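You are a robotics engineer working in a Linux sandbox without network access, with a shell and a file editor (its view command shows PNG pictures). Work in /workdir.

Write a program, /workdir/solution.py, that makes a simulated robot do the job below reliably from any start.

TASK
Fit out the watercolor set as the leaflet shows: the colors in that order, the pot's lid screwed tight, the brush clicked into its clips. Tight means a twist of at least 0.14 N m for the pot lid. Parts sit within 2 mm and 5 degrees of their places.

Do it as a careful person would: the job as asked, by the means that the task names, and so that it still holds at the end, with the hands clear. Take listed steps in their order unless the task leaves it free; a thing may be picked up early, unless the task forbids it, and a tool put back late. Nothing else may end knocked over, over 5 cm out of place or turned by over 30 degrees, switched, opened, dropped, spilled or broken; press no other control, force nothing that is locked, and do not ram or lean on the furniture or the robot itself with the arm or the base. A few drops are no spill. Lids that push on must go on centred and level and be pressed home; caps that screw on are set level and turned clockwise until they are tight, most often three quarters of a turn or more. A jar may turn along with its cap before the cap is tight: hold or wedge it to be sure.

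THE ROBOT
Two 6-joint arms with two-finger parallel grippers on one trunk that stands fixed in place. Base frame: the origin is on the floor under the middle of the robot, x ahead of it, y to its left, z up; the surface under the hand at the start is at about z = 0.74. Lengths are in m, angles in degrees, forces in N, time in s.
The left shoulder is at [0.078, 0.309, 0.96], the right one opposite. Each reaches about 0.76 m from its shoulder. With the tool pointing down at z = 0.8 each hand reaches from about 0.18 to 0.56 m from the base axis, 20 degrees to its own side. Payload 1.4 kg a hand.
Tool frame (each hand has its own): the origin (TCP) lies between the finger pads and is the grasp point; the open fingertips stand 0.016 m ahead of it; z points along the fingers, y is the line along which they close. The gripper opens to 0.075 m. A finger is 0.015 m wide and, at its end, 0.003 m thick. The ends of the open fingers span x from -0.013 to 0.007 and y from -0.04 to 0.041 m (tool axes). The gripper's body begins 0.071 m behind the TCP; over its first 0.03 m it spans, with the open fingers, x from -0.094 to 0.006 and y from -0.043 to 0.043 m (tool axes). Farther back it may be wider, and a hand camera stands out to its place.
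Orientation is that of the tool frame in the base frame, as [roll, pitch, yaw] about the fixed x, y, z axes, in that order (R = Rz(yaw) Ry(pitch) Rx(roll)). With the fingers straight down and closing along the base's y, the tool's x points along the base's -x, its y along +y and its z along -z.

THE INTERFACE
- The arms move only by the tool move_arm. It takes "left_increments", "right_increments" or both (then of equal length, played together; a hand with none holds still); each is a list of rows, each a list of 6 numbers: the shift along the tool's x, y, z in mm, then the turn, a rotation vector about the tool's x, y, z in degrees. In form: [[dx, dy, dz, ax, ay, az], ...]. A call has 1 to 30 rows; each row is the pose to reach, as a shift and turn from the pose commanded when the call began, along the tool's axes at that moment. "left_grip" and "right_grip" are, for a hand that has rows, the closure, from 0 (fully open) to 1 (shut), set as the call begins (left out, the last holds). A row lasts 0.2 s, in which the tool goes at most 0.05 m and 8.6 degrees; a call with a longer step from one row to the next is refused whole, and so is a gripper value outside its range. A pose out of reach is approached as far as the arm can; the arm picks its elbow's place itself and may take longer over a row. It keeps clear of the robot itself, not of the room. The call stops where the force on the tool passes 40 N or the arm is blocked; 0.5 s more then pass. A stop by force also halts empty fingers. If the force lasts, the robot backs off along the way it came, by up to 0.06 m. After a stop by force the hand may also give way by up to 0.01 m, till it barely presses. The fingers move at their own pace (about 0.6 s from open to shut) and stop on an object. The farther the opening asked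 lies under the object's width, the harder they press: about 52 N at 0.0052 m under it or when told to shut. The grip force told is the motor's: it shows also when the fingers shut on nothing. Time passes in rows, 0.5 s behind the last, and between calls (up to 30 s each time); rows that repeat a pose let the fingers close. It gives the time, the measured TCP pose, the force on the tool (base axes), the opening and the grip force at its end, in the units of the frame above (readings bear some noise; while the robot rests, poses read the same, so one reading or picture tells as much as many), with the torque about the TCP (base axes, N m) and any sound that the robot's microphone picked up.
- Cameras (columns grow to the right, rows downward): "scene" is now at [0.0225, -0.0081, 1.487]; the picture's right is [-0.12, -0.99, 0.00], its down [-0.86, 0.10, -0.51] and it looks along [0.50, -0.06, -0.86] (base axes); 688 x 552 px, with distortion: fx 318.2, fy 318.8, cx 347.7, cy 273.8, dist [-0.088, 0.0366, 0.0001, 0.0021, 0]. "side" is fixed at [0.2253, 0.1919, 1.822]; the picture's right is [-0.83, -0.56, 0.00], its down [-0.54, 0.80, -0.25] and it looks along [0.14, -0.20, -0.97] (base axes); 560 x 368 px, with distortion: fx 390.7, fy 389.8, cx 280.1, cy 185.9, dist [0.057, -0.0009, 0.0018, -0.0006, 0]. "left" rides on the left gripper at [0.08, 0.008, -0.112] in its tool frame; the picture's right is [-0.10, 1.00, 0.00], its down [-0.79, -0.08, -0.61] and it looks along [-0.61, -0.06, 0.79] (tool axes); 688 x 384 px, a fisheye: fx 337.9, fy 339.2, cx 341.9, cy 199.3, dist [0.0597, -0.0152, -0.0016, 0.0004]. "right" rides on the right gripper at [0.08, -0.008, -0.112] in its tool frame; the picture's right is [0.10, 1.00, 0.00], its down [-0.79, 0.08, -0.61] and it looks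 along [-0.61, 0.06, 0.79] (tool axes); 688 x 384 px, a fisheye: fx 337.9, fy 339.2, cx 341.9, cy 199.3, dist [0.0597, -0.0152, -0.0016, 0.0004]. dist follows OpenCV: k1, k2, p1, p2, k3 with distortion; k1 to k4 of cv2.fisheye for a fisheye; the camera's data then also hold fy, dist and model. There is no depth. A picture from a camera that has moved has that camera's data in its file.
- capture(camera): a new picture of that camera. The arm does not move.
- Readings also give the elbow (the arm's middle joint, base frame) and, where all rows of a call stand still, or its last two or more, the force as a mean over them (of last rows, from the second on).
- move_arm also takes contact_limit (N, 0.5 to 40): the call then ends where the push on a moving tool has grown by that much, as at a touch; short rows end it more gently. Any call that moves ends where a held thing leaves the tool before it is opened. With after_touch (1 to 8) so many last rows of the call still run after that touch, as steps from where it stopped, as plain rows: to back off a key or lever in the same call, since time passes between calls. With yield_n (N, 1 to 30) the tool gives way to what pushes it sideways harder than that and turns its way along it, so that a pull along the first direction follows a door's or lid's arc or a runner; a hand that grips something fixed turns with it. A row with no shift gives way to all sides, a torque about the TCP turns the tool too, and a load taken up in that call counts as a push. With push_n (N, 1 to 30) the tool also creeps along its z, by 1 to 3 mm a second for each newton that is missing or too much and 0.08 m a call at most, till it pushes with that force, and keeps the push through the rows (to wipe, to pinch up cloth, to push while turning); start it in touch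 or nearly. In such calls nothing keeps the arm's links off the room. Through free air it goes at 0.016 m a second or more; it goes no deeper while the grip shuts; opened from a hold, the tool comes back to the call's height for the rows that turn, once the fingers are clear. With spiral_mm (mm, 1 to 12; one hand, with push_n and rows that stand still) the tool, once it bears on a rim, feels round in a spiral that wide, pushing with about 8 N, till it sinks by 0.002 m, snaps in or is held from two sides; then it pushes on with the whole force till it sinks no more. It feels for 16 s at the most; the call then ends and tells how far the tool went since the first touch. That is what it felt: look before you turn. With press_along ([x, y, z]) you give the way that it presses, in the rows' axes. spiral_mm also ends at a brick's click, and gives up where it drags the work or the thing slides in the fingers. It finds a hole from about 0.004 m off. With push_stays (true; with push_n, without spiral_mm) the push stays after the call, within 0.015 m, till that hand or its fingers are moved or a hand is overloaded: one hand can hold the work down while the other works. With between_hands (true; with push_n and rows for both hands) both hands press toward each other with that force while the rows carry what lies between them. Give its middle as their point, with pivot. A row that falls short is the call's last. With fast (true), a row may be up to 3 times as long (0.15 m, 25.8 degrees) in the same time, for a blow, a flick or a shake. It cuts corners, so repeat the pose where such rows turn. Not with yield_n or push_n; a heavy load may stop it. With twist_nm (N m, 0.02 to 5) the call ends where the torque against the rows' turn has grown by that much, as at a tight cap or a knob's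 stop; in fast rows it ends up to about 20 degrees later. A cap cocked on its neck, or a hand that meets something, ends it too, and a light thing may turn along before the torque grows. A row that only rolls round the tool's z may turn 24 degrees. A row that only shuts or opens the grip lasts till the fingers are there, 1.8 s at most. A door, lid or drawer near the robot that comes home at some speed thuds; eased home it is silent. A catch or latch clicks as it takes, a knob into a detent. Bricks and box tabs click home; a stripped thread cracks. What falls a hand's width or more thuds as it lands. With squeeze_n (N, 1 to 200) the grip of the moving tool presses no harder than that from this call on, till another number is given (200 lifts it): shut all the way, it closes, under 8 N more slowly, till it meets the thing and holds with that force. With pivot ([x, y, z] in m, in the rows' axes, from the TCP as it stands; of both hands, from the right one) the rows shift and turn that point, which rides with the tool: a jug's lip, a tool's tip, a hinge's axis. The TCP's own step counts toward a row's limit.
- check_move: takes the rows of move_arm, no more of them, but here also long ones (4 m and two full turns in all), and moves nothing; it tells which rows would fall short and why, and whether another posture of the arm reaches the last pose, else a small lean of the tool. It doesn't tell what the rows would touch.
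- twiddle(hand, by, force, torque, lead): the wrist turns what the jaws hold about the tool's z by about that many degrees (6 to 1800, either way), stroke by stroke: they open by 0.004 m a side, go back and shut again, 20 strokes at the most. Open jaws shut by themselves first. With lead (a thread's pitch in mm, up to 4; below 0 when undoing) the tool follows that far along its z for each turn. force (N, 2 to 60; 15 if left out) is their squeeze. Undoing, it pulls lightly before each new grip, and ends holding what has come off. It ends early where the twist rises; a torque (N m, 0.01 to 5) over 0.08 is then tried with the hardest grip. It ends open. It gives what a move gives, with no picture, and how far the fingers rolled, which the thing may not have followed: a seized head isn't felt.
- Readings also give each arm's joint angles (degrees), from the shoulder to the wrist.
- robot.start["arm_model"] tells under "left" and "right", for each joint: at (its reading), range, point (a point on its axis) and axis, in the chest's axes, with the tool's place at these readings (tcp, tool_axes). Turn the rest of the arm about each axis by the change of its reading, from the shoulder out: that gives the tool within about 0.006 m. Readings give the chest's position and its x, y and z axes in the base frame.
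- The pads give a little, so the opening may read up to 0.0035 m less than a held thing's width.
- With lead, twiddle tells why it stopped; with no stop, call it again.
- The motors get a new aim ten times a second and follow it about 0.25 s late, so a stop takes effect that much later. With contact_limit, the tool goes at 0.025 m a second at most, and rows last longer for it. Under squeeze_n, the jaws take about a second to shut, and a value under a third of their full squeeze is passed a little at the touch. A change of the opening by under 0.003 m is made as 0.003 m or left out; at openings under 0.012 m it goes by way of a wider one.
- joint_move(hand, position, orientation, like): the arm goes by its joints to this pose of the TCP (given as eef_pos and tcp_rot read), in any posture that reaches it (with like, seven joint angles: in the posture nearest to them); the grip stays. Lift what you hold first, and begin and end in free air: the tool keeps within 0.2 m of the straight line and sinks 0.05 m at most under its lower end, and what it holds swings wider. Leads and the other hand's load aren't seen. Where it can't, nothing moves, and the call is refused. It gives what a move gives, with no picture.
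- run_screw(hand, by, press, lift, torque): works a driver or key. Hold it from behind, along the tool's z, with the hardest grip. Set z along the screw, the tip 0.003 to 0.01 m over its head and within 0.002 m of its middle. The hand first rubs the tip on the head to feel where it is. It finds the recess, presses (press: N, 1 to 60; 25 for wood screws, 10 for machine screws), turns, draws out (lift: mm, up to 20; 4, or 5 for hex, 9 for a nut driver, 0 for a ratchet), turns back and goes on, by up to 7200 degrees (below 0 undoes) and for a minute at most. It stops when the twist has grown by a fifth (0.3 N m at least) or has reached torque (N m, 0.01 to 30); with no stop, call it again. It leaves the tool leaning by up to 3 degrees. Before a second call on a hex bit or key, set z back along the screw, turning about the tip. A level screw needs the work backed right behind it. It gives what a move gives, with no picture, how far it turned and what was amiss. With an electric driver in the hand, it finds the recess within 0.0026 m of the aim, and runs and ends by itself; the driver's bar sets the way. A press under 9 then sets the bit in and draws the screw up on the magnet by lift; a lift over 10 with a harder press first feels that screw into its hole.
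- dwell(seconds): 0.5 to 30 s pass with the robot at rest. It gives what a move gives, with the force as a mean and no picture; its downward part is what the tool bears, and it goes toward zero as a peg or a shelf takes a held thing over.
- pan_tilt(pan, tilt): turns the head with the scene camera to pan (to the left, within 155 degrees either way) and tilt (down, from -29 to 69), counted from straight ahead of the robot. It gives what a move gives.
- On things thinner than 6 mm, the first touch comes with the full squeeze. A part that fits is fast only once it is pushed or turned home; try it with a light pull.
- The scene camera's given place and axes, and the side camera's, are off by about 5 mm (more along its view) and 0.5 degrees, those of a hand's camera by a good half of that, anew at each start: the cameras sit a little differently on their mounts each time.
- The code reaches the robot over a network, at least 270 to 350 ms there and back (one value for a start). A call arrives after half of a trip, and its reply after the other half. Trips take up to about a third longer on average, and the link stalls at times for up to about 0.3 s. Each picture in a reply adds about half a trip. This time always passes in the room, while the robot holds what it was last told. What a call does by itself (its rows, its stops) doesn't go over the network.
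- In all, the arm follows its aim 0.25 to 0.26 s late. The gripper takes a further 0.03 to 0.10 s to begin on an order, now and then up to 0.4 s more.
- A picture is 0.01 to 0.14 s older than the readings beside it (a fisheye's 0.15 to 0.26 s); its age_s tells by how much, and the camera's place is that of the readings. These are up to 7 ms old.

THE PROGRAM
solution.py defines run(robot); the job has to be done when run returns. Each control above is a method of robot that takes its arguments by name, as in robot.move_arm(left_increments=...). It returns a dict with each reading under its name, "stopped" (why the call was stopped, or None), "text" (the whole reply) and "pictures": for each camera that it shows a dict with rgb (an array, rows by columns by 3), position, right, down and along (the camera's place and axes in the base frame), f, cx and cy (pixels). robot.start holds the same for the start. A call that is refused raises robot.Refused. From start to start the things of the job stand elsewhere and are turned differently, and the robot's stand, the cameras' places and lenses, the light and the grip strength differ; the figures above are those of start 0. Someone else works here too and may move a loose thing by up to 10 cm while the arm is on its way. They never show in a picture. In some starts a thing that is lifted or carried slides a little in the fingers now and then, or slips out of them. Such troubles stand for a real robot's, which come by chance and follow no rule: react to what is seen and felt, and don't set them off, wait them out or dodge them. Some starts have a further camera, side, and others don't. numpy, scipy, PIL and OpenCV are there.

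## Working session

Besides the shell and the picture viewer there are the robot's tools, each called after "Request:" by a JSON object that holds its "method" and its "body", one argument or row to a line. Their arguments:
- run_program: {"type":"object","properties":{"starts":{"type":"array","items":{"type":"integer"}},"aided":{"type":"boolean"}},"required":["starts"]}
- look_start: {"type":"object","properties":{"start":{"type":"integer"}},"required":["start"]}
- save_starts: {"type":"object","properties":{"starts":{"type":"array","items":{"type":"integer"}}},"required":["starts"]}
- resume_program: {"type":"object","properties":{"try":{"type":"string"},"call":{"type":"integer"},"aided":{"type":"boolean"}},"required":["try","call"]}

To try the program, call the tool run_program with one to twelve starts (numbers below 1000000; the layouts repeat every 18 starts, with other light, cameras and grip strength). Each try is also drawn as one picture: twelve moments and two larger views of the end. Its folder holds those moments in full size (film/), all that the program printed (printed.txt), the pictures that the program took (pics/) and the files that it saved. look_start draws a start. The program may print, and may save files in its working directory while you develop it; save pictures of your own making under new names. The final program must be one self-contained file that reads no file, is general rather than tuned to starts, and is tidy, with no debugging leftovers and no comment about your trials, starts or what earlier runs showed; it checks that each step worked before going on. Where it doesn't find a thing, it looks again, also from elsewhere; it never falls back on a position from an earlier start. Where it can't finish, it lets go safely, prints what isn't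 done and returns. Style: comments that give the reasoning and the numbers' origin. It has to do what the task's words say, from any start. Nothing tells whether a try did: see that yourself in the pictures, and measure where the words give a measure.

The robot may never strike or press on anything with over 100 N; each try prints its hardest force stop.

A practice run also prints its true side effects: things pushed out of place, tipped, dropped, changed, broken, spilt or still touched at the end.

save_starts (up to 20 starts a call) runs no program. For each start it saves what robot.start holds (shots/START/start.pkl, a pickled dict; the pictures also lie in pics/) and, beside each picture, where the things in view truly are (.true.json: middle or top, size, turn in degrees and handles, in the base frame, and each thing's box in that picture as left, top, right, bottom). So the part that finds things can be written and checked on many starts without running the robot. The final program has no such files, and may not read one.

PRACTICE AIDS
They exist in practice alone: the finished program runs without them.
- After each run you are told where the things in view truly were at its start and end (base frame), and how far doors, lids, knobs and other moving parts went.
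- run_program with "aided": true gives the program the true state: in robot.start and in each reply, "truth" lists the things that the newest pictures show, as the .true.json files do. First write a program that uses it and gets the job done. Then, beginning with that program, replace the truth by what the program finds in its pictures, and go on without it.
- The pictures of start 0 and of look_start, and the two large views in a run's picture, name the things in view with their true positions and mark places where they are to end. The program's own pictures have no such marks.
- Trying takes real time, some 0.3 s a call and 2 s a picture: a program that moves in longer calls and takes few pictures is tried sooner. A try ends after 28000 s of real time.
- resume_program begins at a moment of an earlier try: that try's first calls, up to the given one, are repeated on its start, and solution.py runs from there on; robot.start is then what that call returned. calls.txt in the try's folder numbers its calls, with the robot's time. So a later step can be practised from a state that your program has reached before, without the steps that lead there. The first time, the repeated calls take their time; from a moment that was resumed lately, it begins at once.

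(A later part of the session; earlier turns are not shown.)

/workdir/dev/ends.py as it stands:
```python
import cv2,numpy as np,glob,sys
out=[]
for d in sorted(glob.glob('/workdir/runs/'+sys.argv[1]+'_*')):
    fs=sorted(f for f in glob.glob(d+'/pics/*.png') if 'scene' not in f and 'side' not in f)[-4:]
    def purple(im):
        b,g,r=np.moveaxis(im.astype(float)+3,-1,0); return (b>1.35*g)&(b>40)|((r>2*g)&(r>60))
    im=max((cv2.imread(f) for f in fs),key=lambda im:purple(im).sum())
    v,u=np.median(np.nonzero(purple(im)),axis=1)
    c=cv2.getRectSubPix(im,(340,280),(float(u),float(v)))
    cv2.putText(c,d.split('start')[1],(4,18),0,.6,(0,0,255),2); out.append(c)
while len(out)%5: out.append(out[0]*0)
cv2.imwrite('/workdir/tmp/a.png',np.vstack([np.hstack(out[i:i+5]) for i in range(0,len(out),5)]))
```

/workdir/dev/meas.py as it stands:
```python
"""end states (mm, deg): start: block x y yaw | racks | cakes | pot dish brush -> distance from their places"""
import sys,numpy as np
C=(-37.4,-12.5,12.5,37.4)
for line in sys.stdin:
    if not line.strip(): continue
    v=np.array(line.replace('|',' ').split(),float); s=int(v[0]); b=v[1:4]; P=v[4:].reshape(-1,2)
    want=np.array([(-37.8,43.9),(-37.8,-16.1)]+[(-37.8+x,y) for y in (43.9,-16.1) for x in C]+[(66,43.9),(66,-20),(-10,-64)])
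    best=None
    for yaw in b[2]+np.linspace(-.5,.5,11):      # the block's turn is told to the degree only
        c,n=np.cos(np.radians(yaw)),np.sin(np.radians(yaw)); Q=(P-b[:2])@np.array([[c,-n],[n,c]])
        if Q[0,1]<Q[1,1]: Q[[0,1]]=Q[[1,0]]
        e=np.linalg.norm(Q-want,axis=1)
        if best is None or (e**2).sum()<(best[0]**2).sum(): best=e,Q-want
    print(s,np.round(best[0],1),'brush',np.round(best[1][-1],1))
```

```bash
cd /workdir && cmp solution.py tmp/solution_046.py && echo same && wc -l solution.py && python dev/meas.py <<'EOF'
310 405 -85 83 | 416 -125 356 -117 | 351 -154 354 -129 357 -105 360 -80 411 -162 414 -137 418 -113 420 -88 | 370 -14 433 -22 467 -103
311 448 -7 -176 | 485 11 489 -49 | 526 -47 502 -48 476 -50 452 -52 523 13 498 12 473 10 447 8 | 385 -55 380 8 453 57
312 518 -52 -7 | 485 -4 479 -64 | 448 1 473 -2 497 -6 523 -9 442 -60 466 -63 491 -66 516 -69 | 589 -16 581 -79 501 -115
313 534 -106 -96 | 522 -66 582 -73 | 586 -36 583 -61 581 -86 578 -111 526 -29 523 -54 521 -79 518 -103 | 571 -176 508 -169 472 -90
314 430 -14 -97 | 418 26 478 19 | 482 56 479 32 476 6 474 -19 422 63 420 38 416 13 414 -12 | 466 -84 403 -77 368 4
315 555 -7 -175 | 597 -48 592 12 | 635 -44 610 -46 585 -49 560 -51 629 16 605 14 580 11 555 9 | 494 -57 487 7 559 57
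316 555 -7 -96 | 543 32 603 26 | 607 63 604 38 602 14 599 -12 547 70 544 45 541 20 538 -4 | 591 -77 527 -70 492 10
317 370 -6 -78 | 345 28 405 40 | 397 76 402 52 408 27 413 4 337 64 342 40 348 16 354 -9 | 427 -62 365 -75 305 -10
318 509 -80 9 | 473 -102 465 -42 | 428 -47 452 -44 477 -40 502 -36 436 -107 461 -104 486 -100 511 -97 | 568 -26 577 -89 509 -145
319 565 14 -89 | 548 51 608 53 | 607 91 608 65 608 41 609 15 547 89 548 63 548 38 549 13 | 611 -51 547 -52 501 22
EOF
python dev/ends.py 046; ls runs/046_start318; ls runs/046_start318/film
```

```text
same
2683 solution.py
310 [0.6 0.4 0.7 0.9 1.3 1.5 0.4 0.4 0.9 1.  0.2 0.5 0.3] brush [0.2 0.2]
311 [0.8 0.5 0.8 1.1 0.7 1.5 1.1 0.8 1.  1.2 0.2 1.3 1.2] brush [1.1 0.4]
312 [0.4 0.5 0.9 0.7 1.  0.8 0.7 0.7 0.9 1.1 0.5 0.5 0.6] brush [ 0.2 -0.5]
313 [0.3 0.7 0.4 0.4 0.8 0.8 0.5 0.4 0.3 0.9 0.5 1.  0.9] brush [0.7 0.7]
314 [0.4 0.7 0.3 1.  0.5 0.5 0.7 0.4 0.9 0.2 0.6 0.5 0.9] brush [-0.9  0.4]
315 [0.8 1.  1.1 0.9 1.  0.6 0.6 1.4 1.3 1.1 0.7 0.5 0.7] brush [0.1 0.6]
316 [0.3 0.4 0.1 0.2 0.9 0.7 0.5 0.6 0.8 1.3 0.6 1.  0.5] brush [ 0.  -0.5]
317 [0.4 1.3 0.9 0.6 1.3 0.3 1.1 1.5 1.1 0.2 1.  0.4 0.3] brush [-0.1 -0.3]
318 [0.3 1.1 0.8 0.7 0.6 0.7 1.1 0.9 0.5 1.  0.8 0.9 0.4] brush [ 0.3 -0.3]
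319 [0.1 0.4 0.7 0.6 0.6 0.6 0.3 1.  0.9 1.  0.4 0.6 0.4] brush [0.3 0.2]
calls.txt
film
film.png
pics
printed.txt
solution.py
00_0s.png
01_49s.png
02_84s.png
03_140s.png
04_238s.png
05_372s.png
06_523s.png
07_724s.png
08_895s.png
09_1105s.png
10_1295s.png
11_1584s.png
```

```bash
cd /workdir && cat dev/meas.py; echo ------; cat runs/046_start318/printed.txt | tail -60; echo -----; grep -n -i -E "stop|left the tool|force" runs/046_start318/calls.txt | head -40
```

```text
"""end states (mm, deg): start: block x y yaw | racks | cakes | pot dish brush -> distance from their places"""
import sys,numpy as np
C=(-37.4,-12.5,12.5,37.4)
for line in sys.stdin:
    if not line.strip(): continue
    v=np.array(line.replace('|',' ').split(),float); s=int(v[0]); b=v[1:4]; P=v[4:].reshape(-1,2)
    want=np.array([(-37.8,43.9),(-37.8,-16.1)]+[(-37.8+x,y) for y in (43.9,-16.1) for x in C]+[(66,43.9),(66,-20),(-10,-64)])
    best=None
    for yaw in b[2]+np.linspace(-.5,.5,11):      # the block's turn is told to the degree only
        c,n=np.cos(np.radians(yaw)),np.sin(np.radians(yaw)); Q=(P-b[:2])@np.array([[c,-n],[n,c]])
        if Q[0,1]<Q[1,1]: Q[[0,1]]=Q[[1,0]]
        e=np.linalg.norm(Q-want,axis=1)
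        if best is None or (e**2).sum()<(best[0]**2).sum(): best=e,Q-want
    print(s,np.round(best[0],1),'brush',np.round(best[1][-1],1))
------
Setback: the left arm was stopped: stopped in row 4 (left hand): the held thing left the tool; the commanded pose is now the measured one
Setback: the left arm was stopped: stopped in row 6 (left hand): the held thing left the tool; the commanded pose is now the measured one
Setback: the pink cake lies otherwise than was thought
Setback: the left arm was stopped: stopped in row 9 (left hand): the force on the tool passed its limit at 43 N (the readings are from after the stop); the commanded pose is now the measured one
The set is fitted out.
-----
```

View /workdir/tmp/a.png

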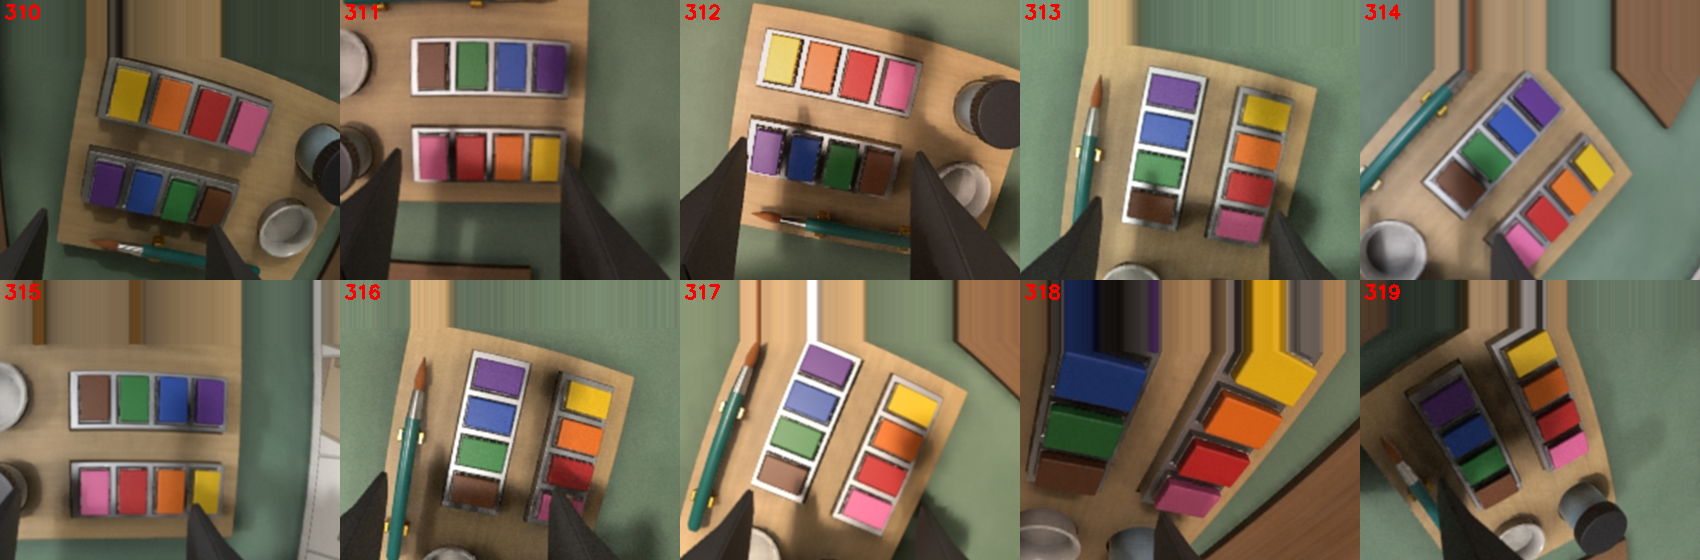

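View /workdir/runs/046_start318/film.png

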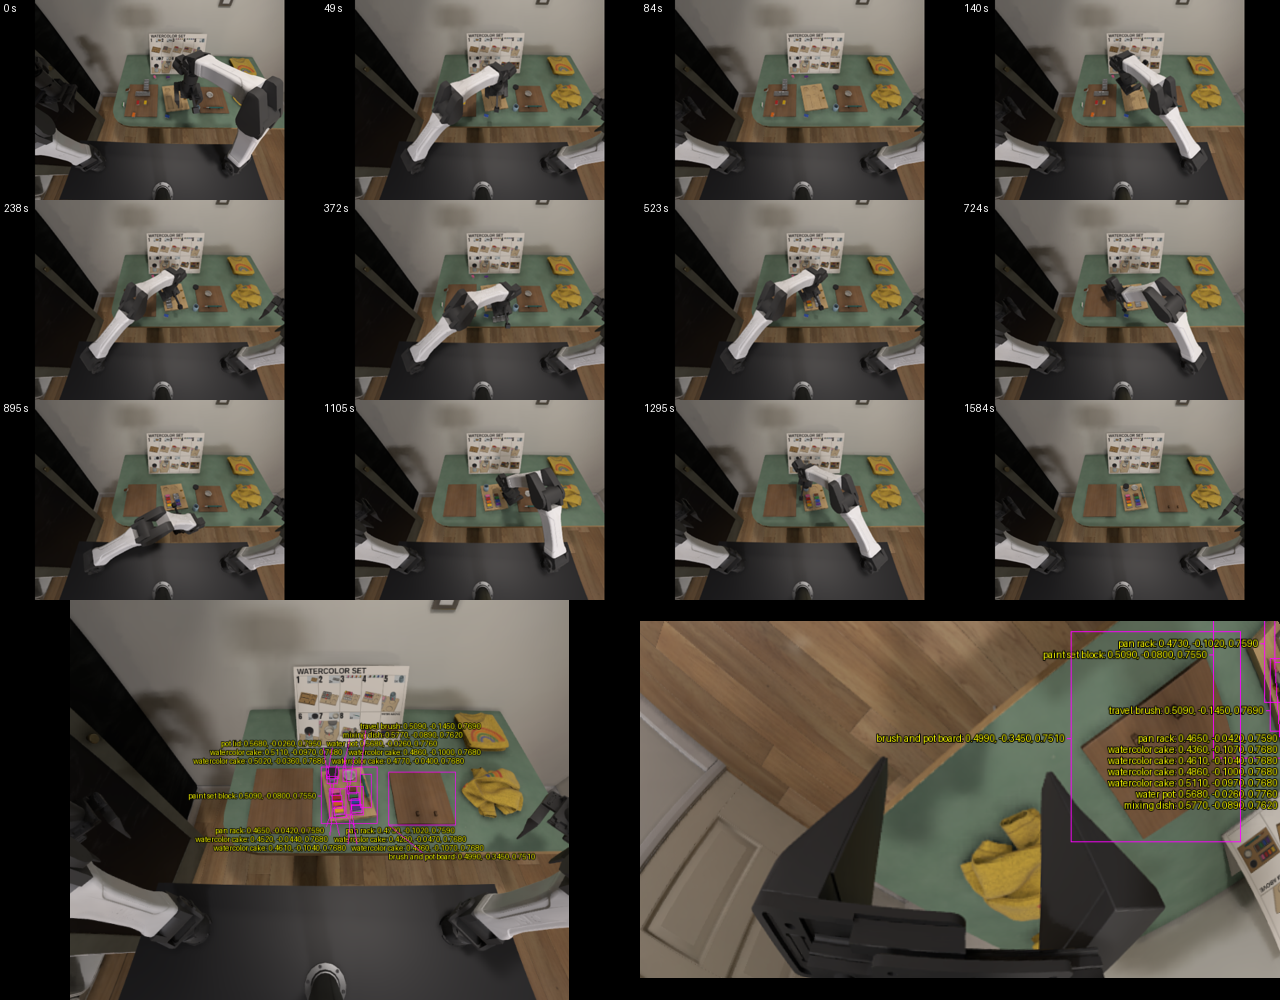

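```bash
cd /workdir && head -5 runs/046_start318/calls.txt; wc -l runs/046_start318/calls.txt; ls runs/046_start318/pics | wc -l; for s in 310 311 312 313 314 315 316 317 318 319; do echo "== $s"; cat runs/046_start$s/printed.txt | cut -c1-200; done
```

```text
1 1.1 s joint_move
2 3.1 s joint_move
3 4.4 s pan_tilt
4 4.8 s capture
5 8.3 s move_arm
709 runs/046_start318/calls.txt
386
== 310
Setback: the rack lies otherwise than was thought
Setback: the pot lies otherwise than was thought
The set is fitted out.
== 311
Setback: the yellow cake doesn't go in
The set is fitted out.
== 312
Setback: the pink cake doesn't sit right
Setback: the fingers don't get hold of the pink cake
Setback: the fingers don't get hold of the pink cake
Setback: the purple cake lies otherwise than was thought
Setback: the green cake lies otherwise than was thought
Setback: the brown cake doesn't sit right
The set is fitted out.
== 313
Setback: the lid doesn't sit right
The set is fitted out.
== 314
Setback: the rack doesn't go in
The set is fitted out.
== 315
Setback: the rack lies otherwise than was thought
Setback: the pot doesn't go in
Setback: the lid doesn't go in
Setback: the lid doesn't go in
The set is fitted out.
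== 316
Setback: the pot isn't where it was
The set is fitted out.
== 317
Setback: the orange cake isn't where it was
The set is fitted out.
== 318
Setback: the left arm was stopped: stopped in row 4 (left hand): the held thing left the tool; the commanded pose is now the measured one
Setback: the left arm was stopped: stopped in row 6 (left hand): the held thing left the tool; the commanded pose is now the measured one
Setback: the pink cake lies otherwise than was thought
Setback: the left arm was stopped: stopped in row 9 (left hand): the force on the tool passed its limit at 43 N (the readings are from after the stop); the commanded pose is now the measured one
The set is fitted out.
== 319
Setback: the green cake lies otherwise than was thought
The set is fitted out.
```

```bash
cd /workdir && ls runs/046_start318/pics | grep png | tr '\n' ' '; echo; cat dev/ends.py; python - <<'EOF'
import json,glob
f=sorted(glob.glob('/workdir/runs/046_start318/pics/*.json'))[40]
print(f, open(f).read()[:600])
EOF
```

```text
000_left.png 000_right.png 000_scene.png 000_side.png 004_scene.png 008_left.png 010_left.png 013_left.png 017_left.png 020_left.png 023_left.png 026_left.png 029_left.png 032_left.png 034_left.png 037_left.png 040_left.png 042_left.png 045_left.png 047_left.png 054_scene.png 056_right.png 059_right.png 063_right.png 067_right.png 070_right.png 074_right.png 078_right.png 082_right.png 084_right.png 087_right.png 089_right.png 091_right.png 093_right.png 096_right.png 099_right.png 103_scene.png 106_left.png 108_left.png 115_left.png 118_left.png 122_left.png 128_left.png 131_left.png 134_left.png 136_left.png 140_left.png 147_left.png 149_left.png 153_left.png 155_left.png 159_left.png 161_left.png 166_left.png 174_left.png 176_left.png 180_left.png 182_left.png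 184_left.png 187_left.png 191_left.png 194_left.png 205_right.png 207_right.png 212_right.png 215_right.png 218_right.png 224_right.png 226_right.png 232_left.png 234_left.png 238_left.png 242_left.png 246_left.png 251_left.png 253_left.png 255_left.png 257_left.png 262_left.png 266_left.png 269_left.png 275_left.png 278_left.png 280_left.png 282_left.png 286_left.png 291_left.png 294_left.png 299_left.png 302_left.png 305_left.png 307_left.png 314_left.png 321_left.png 323_left.png 325_left.png 327_left.png 332_left.png 336_left.png 340_left.png 345_left.png 347_left.png 354_right.png 356_right.png 366_right.png 373_right.png 375_right.png 381_right.png 384_right.png 387_right.png 393_right.png 395_right.png 397_right.png 399_right.png 403_right.png 406_right.png 410_right.png 415_right.png 417_right.png 421_left.png 423_left.png 427_left.png 432_left.png 438_left.png 444_left.png 446_left.png 453_left.png 457_left.png 460_left.png 463_left.png 466_left.png 471_left.png 474_left.png 476_left.png 478_left.png 482_left.png 485_left.png 496_right.png 498_right.png 502_right.png 506_right.png 509_right.png 512_right.png 515_right.png 520_right.png 523_right.png 526_right.png 528_right.png 532_right.png 535_right.png 538_right.png 543_right.png 545_right.png 549_right.png 551_right.png 555_right.png 559_right.png 562_right.png 565_right.png 568_right.png 574_right.png 577_right.png 579_right.png 651_right.png 653_right.png 656_right.png 658_right.png 663_right.png 668_right.png 691_right.png 694_right.png 699_right.png 702_right.png 705_right.png 707_right.png 712_right.png 715_right.png 718_right.png 723_right.png 726_right.png 729_right.png 731_right.png 736_right.png 740_right.png 743_right.png 751_right.png 753_right.png 755_right.png 757_right.png 759_right.png 762_right.png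 764_right.png 767_right.png 
import cv2,numpy as np,glob,sys
out=[]
for d in sorted(glob.glob('/workdir/runs/'+sys.argv[1]+'_*')):
    fs=sorted(f for f in glob.glob(d+'/pics/*.png') if 'scene' not in f and 'side' not in f)[-4:]
    def purple(im):
        b,g,r=np.moveaxis(im.astype(float)+3,-1,0); return (b>1.35*g)&(b>40)|((r>2*g)&(r>60))
    im=max((cv2.imread(f) for f in fs),key=lambda im:purple(im).sum())
    v,u=np.median(np.nonzero(purple(im)),axis=1)
    c=cv2.getRectSubPix(im,(340,280),(float(u),float(v)))
    cv2.putText(c,d.split('start')[1],(4,18),0,.6,(0,0,255),2); out.append(c)
while len(out)%5: out.append(out[0]*0)
cv2.imwrite('/workdir/tmp/a.png',np.vstack([np.hstack(out[i:i+5]) for i in range(0,len(out),5)]))
/workdir/runs/046_start318/pics/118_left.json {"position": [0.3273, -0.0527, 0.8653], "right": [-0.0647, 0.9925, -0.1042], "down": [0.4316, 0.1221, 0.8938], "along": [0.8997, 0.0129, -0.4362], "f": 337.9, "cx": 341.9, "cy": 199.3, "fy": 339.2, "dist": [0.0597, -0.0152, -0.0016, 0.0004], "model": "fisheye", "age_s": 0.199}
```

```bash
cd /workdir && sed -n 1,60p solution.py; grep -n -E "open\(|pickle|np\.load|imwrite|truth|\.save\(" solution.py | head
```

```text
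"""Fits out the watercolor set as its leaflet shows: racks, warm cakes, cool cakes, pot, lid, dish, brush.

The seats leave under a millimetre a side, while the fingers lie several millimetres and degrees from
where they are read. So everything is done relative to what the hand cameras show:

1. The head's camera finds the block. Each arm is calibrated against it and then looks its side of the
   table over. Parts are found by their colours and placed by fitting their edges.
2. A part is looked at once more just before it is taken, and again between the fingers. Where no single
   grasp suits both its place and its seat, it is set down and taken anew on the way.
3. It enters its seat tilted, corner first, so that the seat's own walls guide it. A close look from two
   sides then tells whether it is home; if not, it is taken and set again.
4. The lid is run down on the block and tightened between both hands, by the twist that the wrist feels.
   The brush is pressed till its clips are heard to snap.

Lengths are in metres unless marked as mm, and poses are 4 x 4 matrices in the robot's base frame.
"""

from copy import copy
from functools import cached_property, lru_cache

import cv2
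import numpy as np
from scipy.optimize import least_squares
from scipy.spatial import ConvexHull
from scipy.spatial.transform import Rotation

inv = np.linalg.inv
rad = np.radians
MM = 0.001
TABLE = 0.74                # the table's height; the calibration makes it exact
UP = np.array([0.0, 0.0, 1.0])
SIDE = {"left": 1, "right": -1}


class Trouble(Exception):
    """A step didn't work out. The hand is safe; the caller may look again and retry."""


# A fit or a search that has nothing to work on ends in one of numpy's errors, and is retried likewise.
SETBACKS = (Trouble, ValueError, IndexError)


# ----------------------------------------------------------------------------
# Rigid motions, as 4 x 4 matrices
# ----------------------------------------------------------------------------

def pose(rotation=None, position=(0, 0, 0)):
    T = np.eye(4)
    if rotation is not None:
        T[:3, :3] = rotation
    T[:3, 3] = position
    return T


def shift(x, y=None, z=None):
    return pose(None, x if y is None else (x, y, z))


def shifts(offsets):
    T = np.tile(np.eye(4), np.shape(offsets)[:-1] + (1, 1))
```

```bash
cd /workdir && python - <<'EOF'
import cv2,numpy as np,glob
fs=[f for f in sorted(glob.glob('runs/046_start318/pics/*_left.png')) if 106<=int(f.split('/')[-1][:3])<=350]
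out=[]
for f in fs[:63]:
    im=cv2.resize(cv2.imread(f),(258,144),interpolation=cv2.INTER_AREA); cv2.putText(im,f.split('/')[-1][:3],(3,14),0,.5,(0,0,255),2); out.append(im)
while len(out)%7: out.append(out[0]*0)
cv2.imwrite('tmp/b.png',np.vstack([np.hstack(out[i:i+7]) for i in range(0,len(out),7)]))
out=[]
for d in sorted(glob.glob('runs/046_*')):
    fs=sorted(f for f in glob.glob(d+'/pics/*.png') if 'scene' not in f and 'side' not in f)[-8:]
    def teal(im):
        b,g,r=np.moveaxis(im.astype(float)+3,-1,0); return (g>1.9*r)&(b>1.6*r)&(abs(b/g-.92)<.15)&(g>25)
    im=max((cv2.imread(f) for f in fs),key=lambda im:teal(im).sum())
    v,u=np.median(np.nonzero(teal(im)),axis=1)
    c=cv2.getRectSubPix(im,(360,300),(float(u),float(v)))
    cv2.putText(c,d.split('start')[1],(4,18),0,.6,(0,0,255),2); out.append(c)
cv2.imwrite('tmp/c.png',np.vstack([np.hstack(out[i:i+5]) for i in range(0,len(out),5)]))
EOF
```

```text
(no output)
```

View /workdir/tmp/b.png

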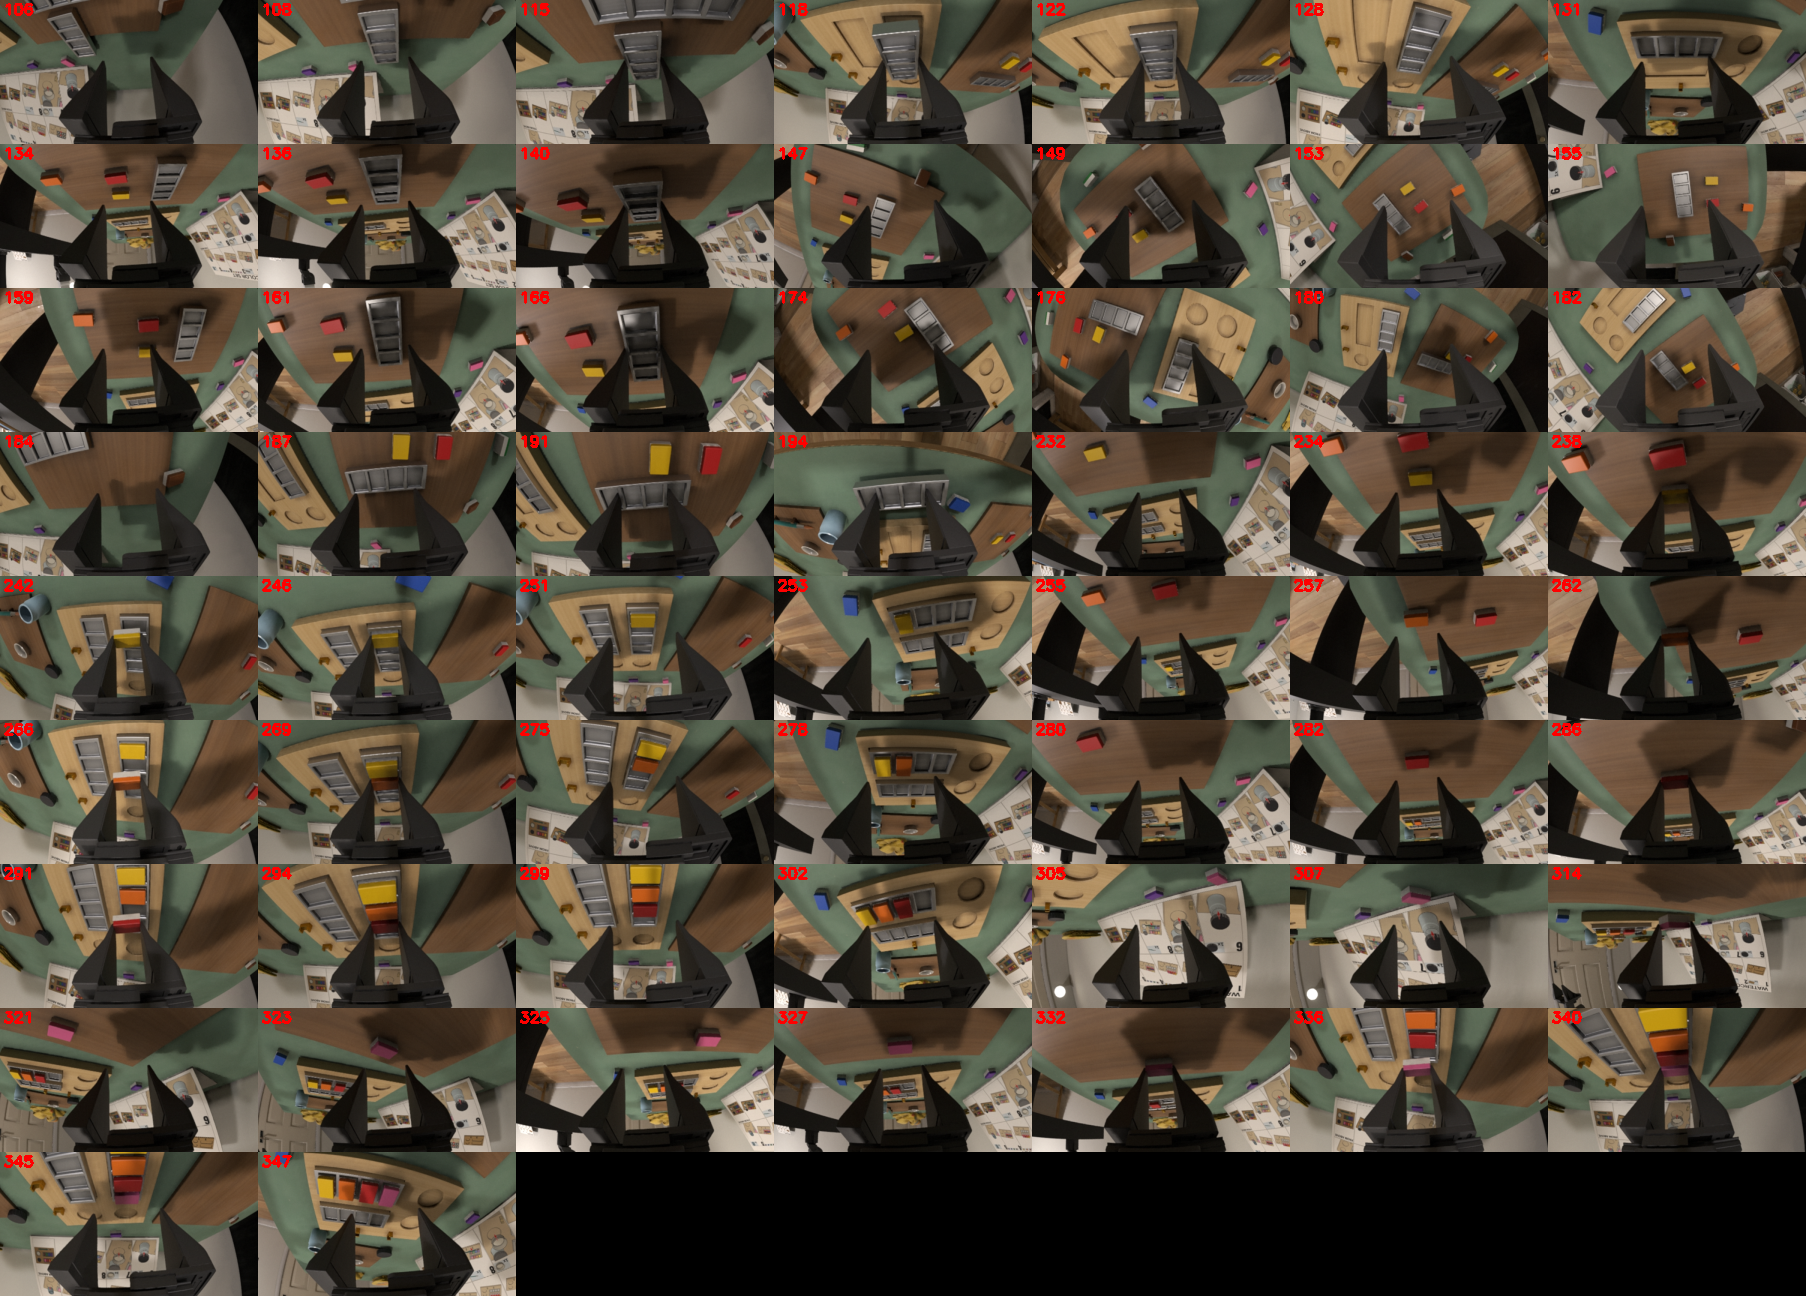

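View /workdir/tmp/c.png

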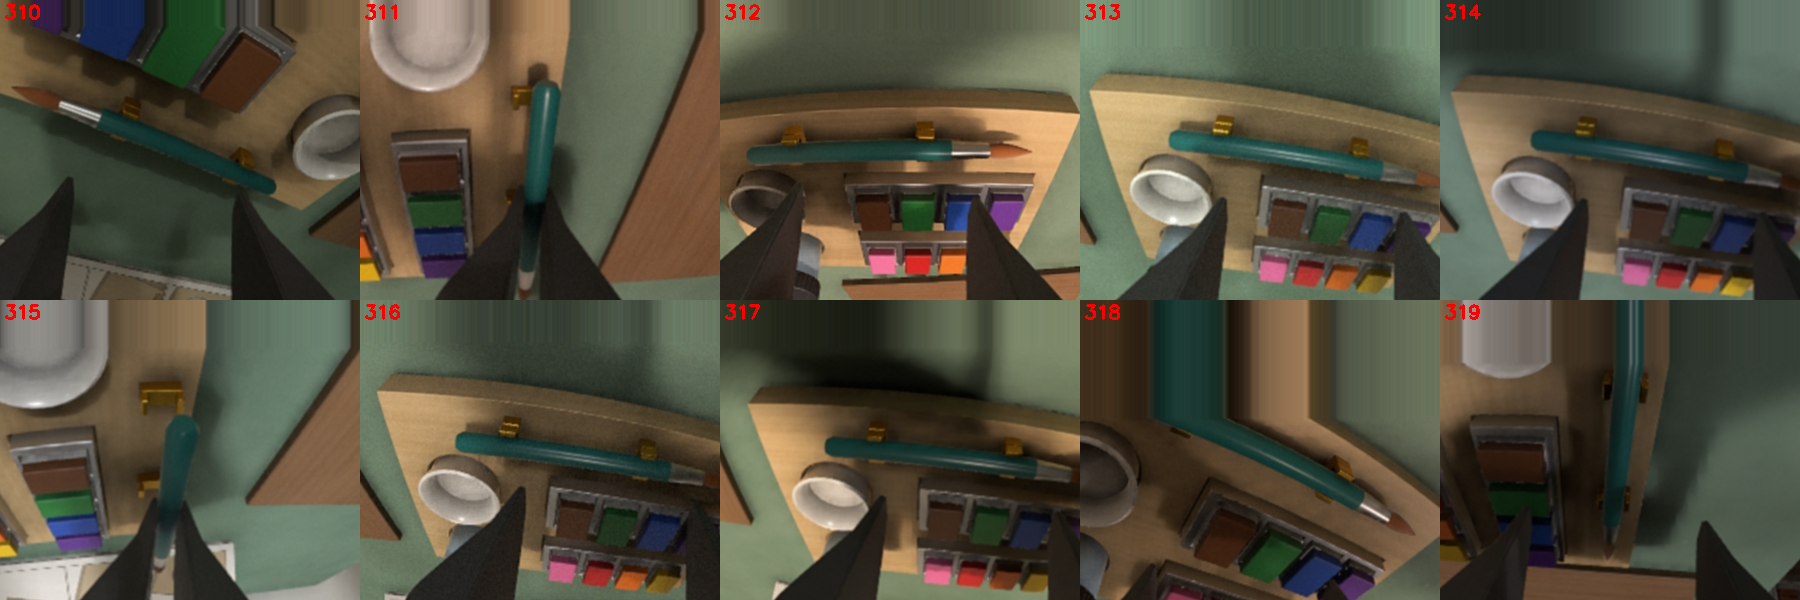

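```bash
cd /workdir && python - <<'EOF'
import cv2,numpy as np,glob
fs=[f for f in sorted(glob.glob('runs/046_start318/pics/*_left.png')) if int(f.split('/')[-1][:3])>=420]
for s in (311,315):
    fs+=sorted(f for f in glob.glob(f'runs/046_start{s}/pics/*.png') if 'scene' not in f and 'side' not in f)[-3:]
out=[]
for f in fs:
    im=cv2.resize(cv2.imread(f),(430,240),interpolation=cv2.INTER_AREA); cv2.putText(im,f.split('start')[1][:3]+' '+f.split('/')[-1][:3],(3,16),0,.6,(0,0,255),2); out.append(im)
while len(out)%4: out.append(out[0]*0)
cv2.imwrite('tmp/b.png',np.vstack([np.hstack(out[i:i+4]) for i in range(0,len(out),4)]))
EOF
grep -n -E "TIGHT|twist" solution.py | head -30
```

```text
12:4. The lid is run down on the block and tightened between both hands, by the twist that the wrist feels.
89:def from_twist(v):
96:def to_twist(T):
101:    """Carries twists from a frame at T into the frame that T is given in."""
130:    return from_twist(np.r_[0, 0, 0, unit(np.cross(a, b)) * rad(angle_between(a, np.asarray(b)))])
480:    prior is a pose and its information matrix (for twists in the thing's frame). Each picture's
488:            found = [find_edges(shape, T @ from_twist(s), p, radius, screens) for p, s in zip(pictures, slack)]
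492:                b = -A @ np.r_[to_twist(inv(prior[0]) @ T), slack.ravel()]
495:                    seen = inv(picture.T) @ T @ from_twist(slack[i])
509:                T, slack = T @ from_twist(step[:6]), slack + step[6:].reshape(-1, 6)
510:        self.T = T @ from_twist(slack[-1])
680:        if all(np.linalg.norm(to_twist(inv(T) @ poses[i]) * [1, 1, 1, 0.02, 0.02, 0.02]) > apart for T in chosen):
728:    poses = picture.T @ np.array([from_twist(np.r_[0, 0, 0, v]) for v in turns]) @ inv(picture.T) @ T
858:            shakes = from_twist(chance.normal(size=(len(tries), 6)) * size * scale)
1111:            T = T @ about(point, from_twist(np.r_[0, 0, 0, axis * (self.MIDDLE[i] - at[i])]))
1230:        foot = about(self.kin.foot, from_twist(errors[:6]))
1231:        return foot @ self.kin.forward(q + self.flex(q, way, errors)) @ from_twist(errors[12:])
1239:        foot = about(self.kin.foot, from_twist(self.errors[:6]))
1240:        links = self.kin.inverse(inv(foot) @ hand @ inv(from_twist(self.errors[12:])))
1250:            twists = [to_twist(T) for T in inv(seen) @ self.hand_at(q, way, self.USUAL + x * self.DOUBT) @ self.lens]
1251:            return np.einsum("nij,ni->nj", whiten, twists)
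1280:            step = to_twist(inv(self.kin.forward(rows[-1])) @ self.kin.forward(aim))
1293:            options[self.name + "_increments"] = [(to_twist(T) / sigmas(1, 1)).tolist() for T in steps]
1314:        steps = np.array([to_twist(step) for step in inv(T[:-1]) @ T[1:]])
1366:            twist = to_twist(inv(line[-1]) @ target)
1367:            count = int(np.hypot(np.linalg.norm(twist[:3]), 0.05 * np.linalg.norm(twist[3:])) / step) + 1
1368:            line += list(line[-1] @ from_twist(np.arange(1, count + 1)[:, None] / count * twist))
1377:        q = least_squares(lambda q: to_twist(inv(goal) @ self.hand_at(q)) / sigmas(1, 1),
1872:        off = to_twist(inv(self.block) @ fit.T) / sigmas(1, 1)
2008:        moved = to_twist(shift(-part.middle) @ inv(part.T) @ T @ shift(part.middle))
```

View /workdir/tmp/b.png

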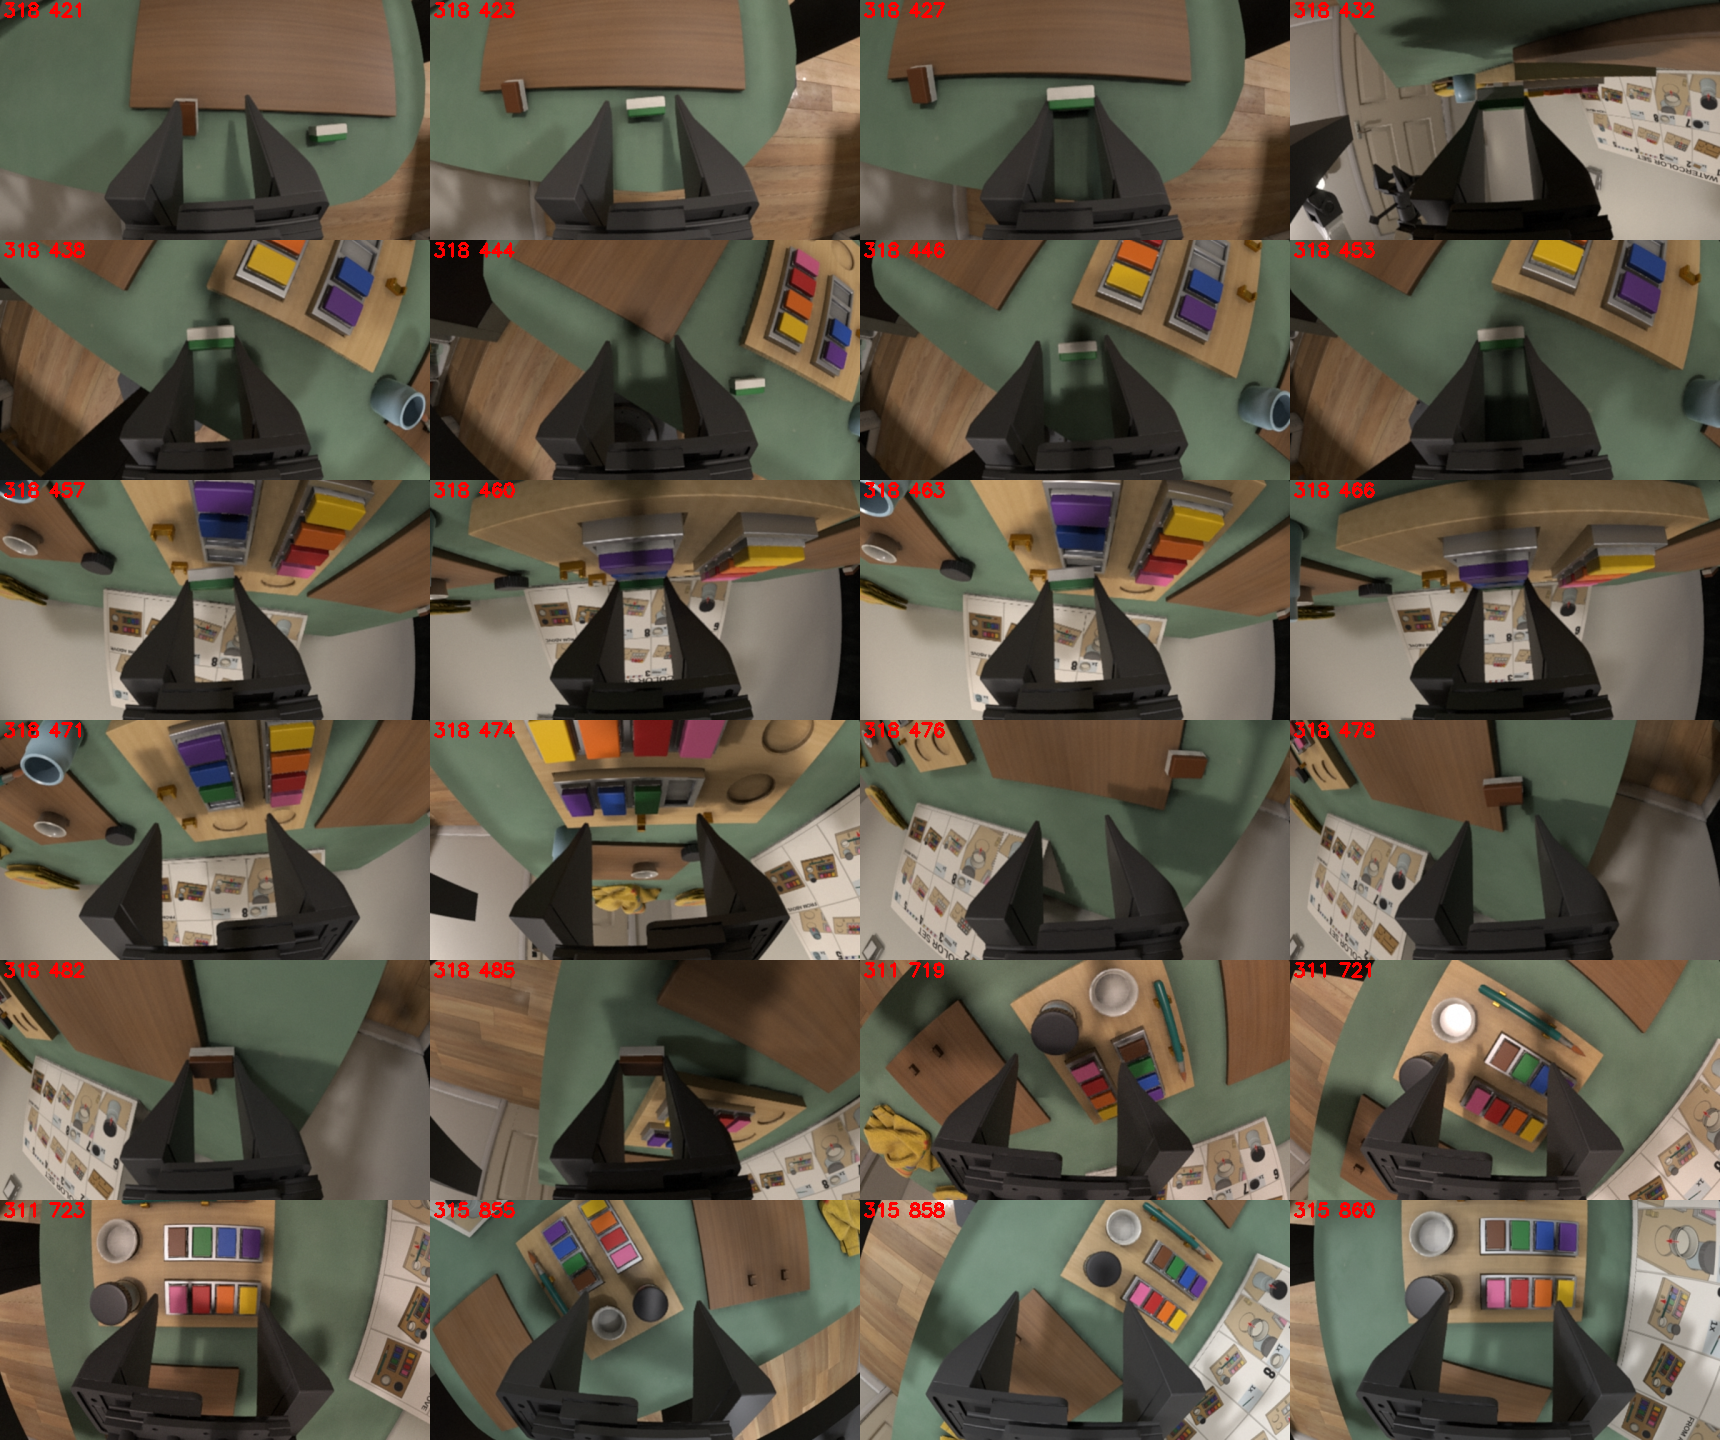

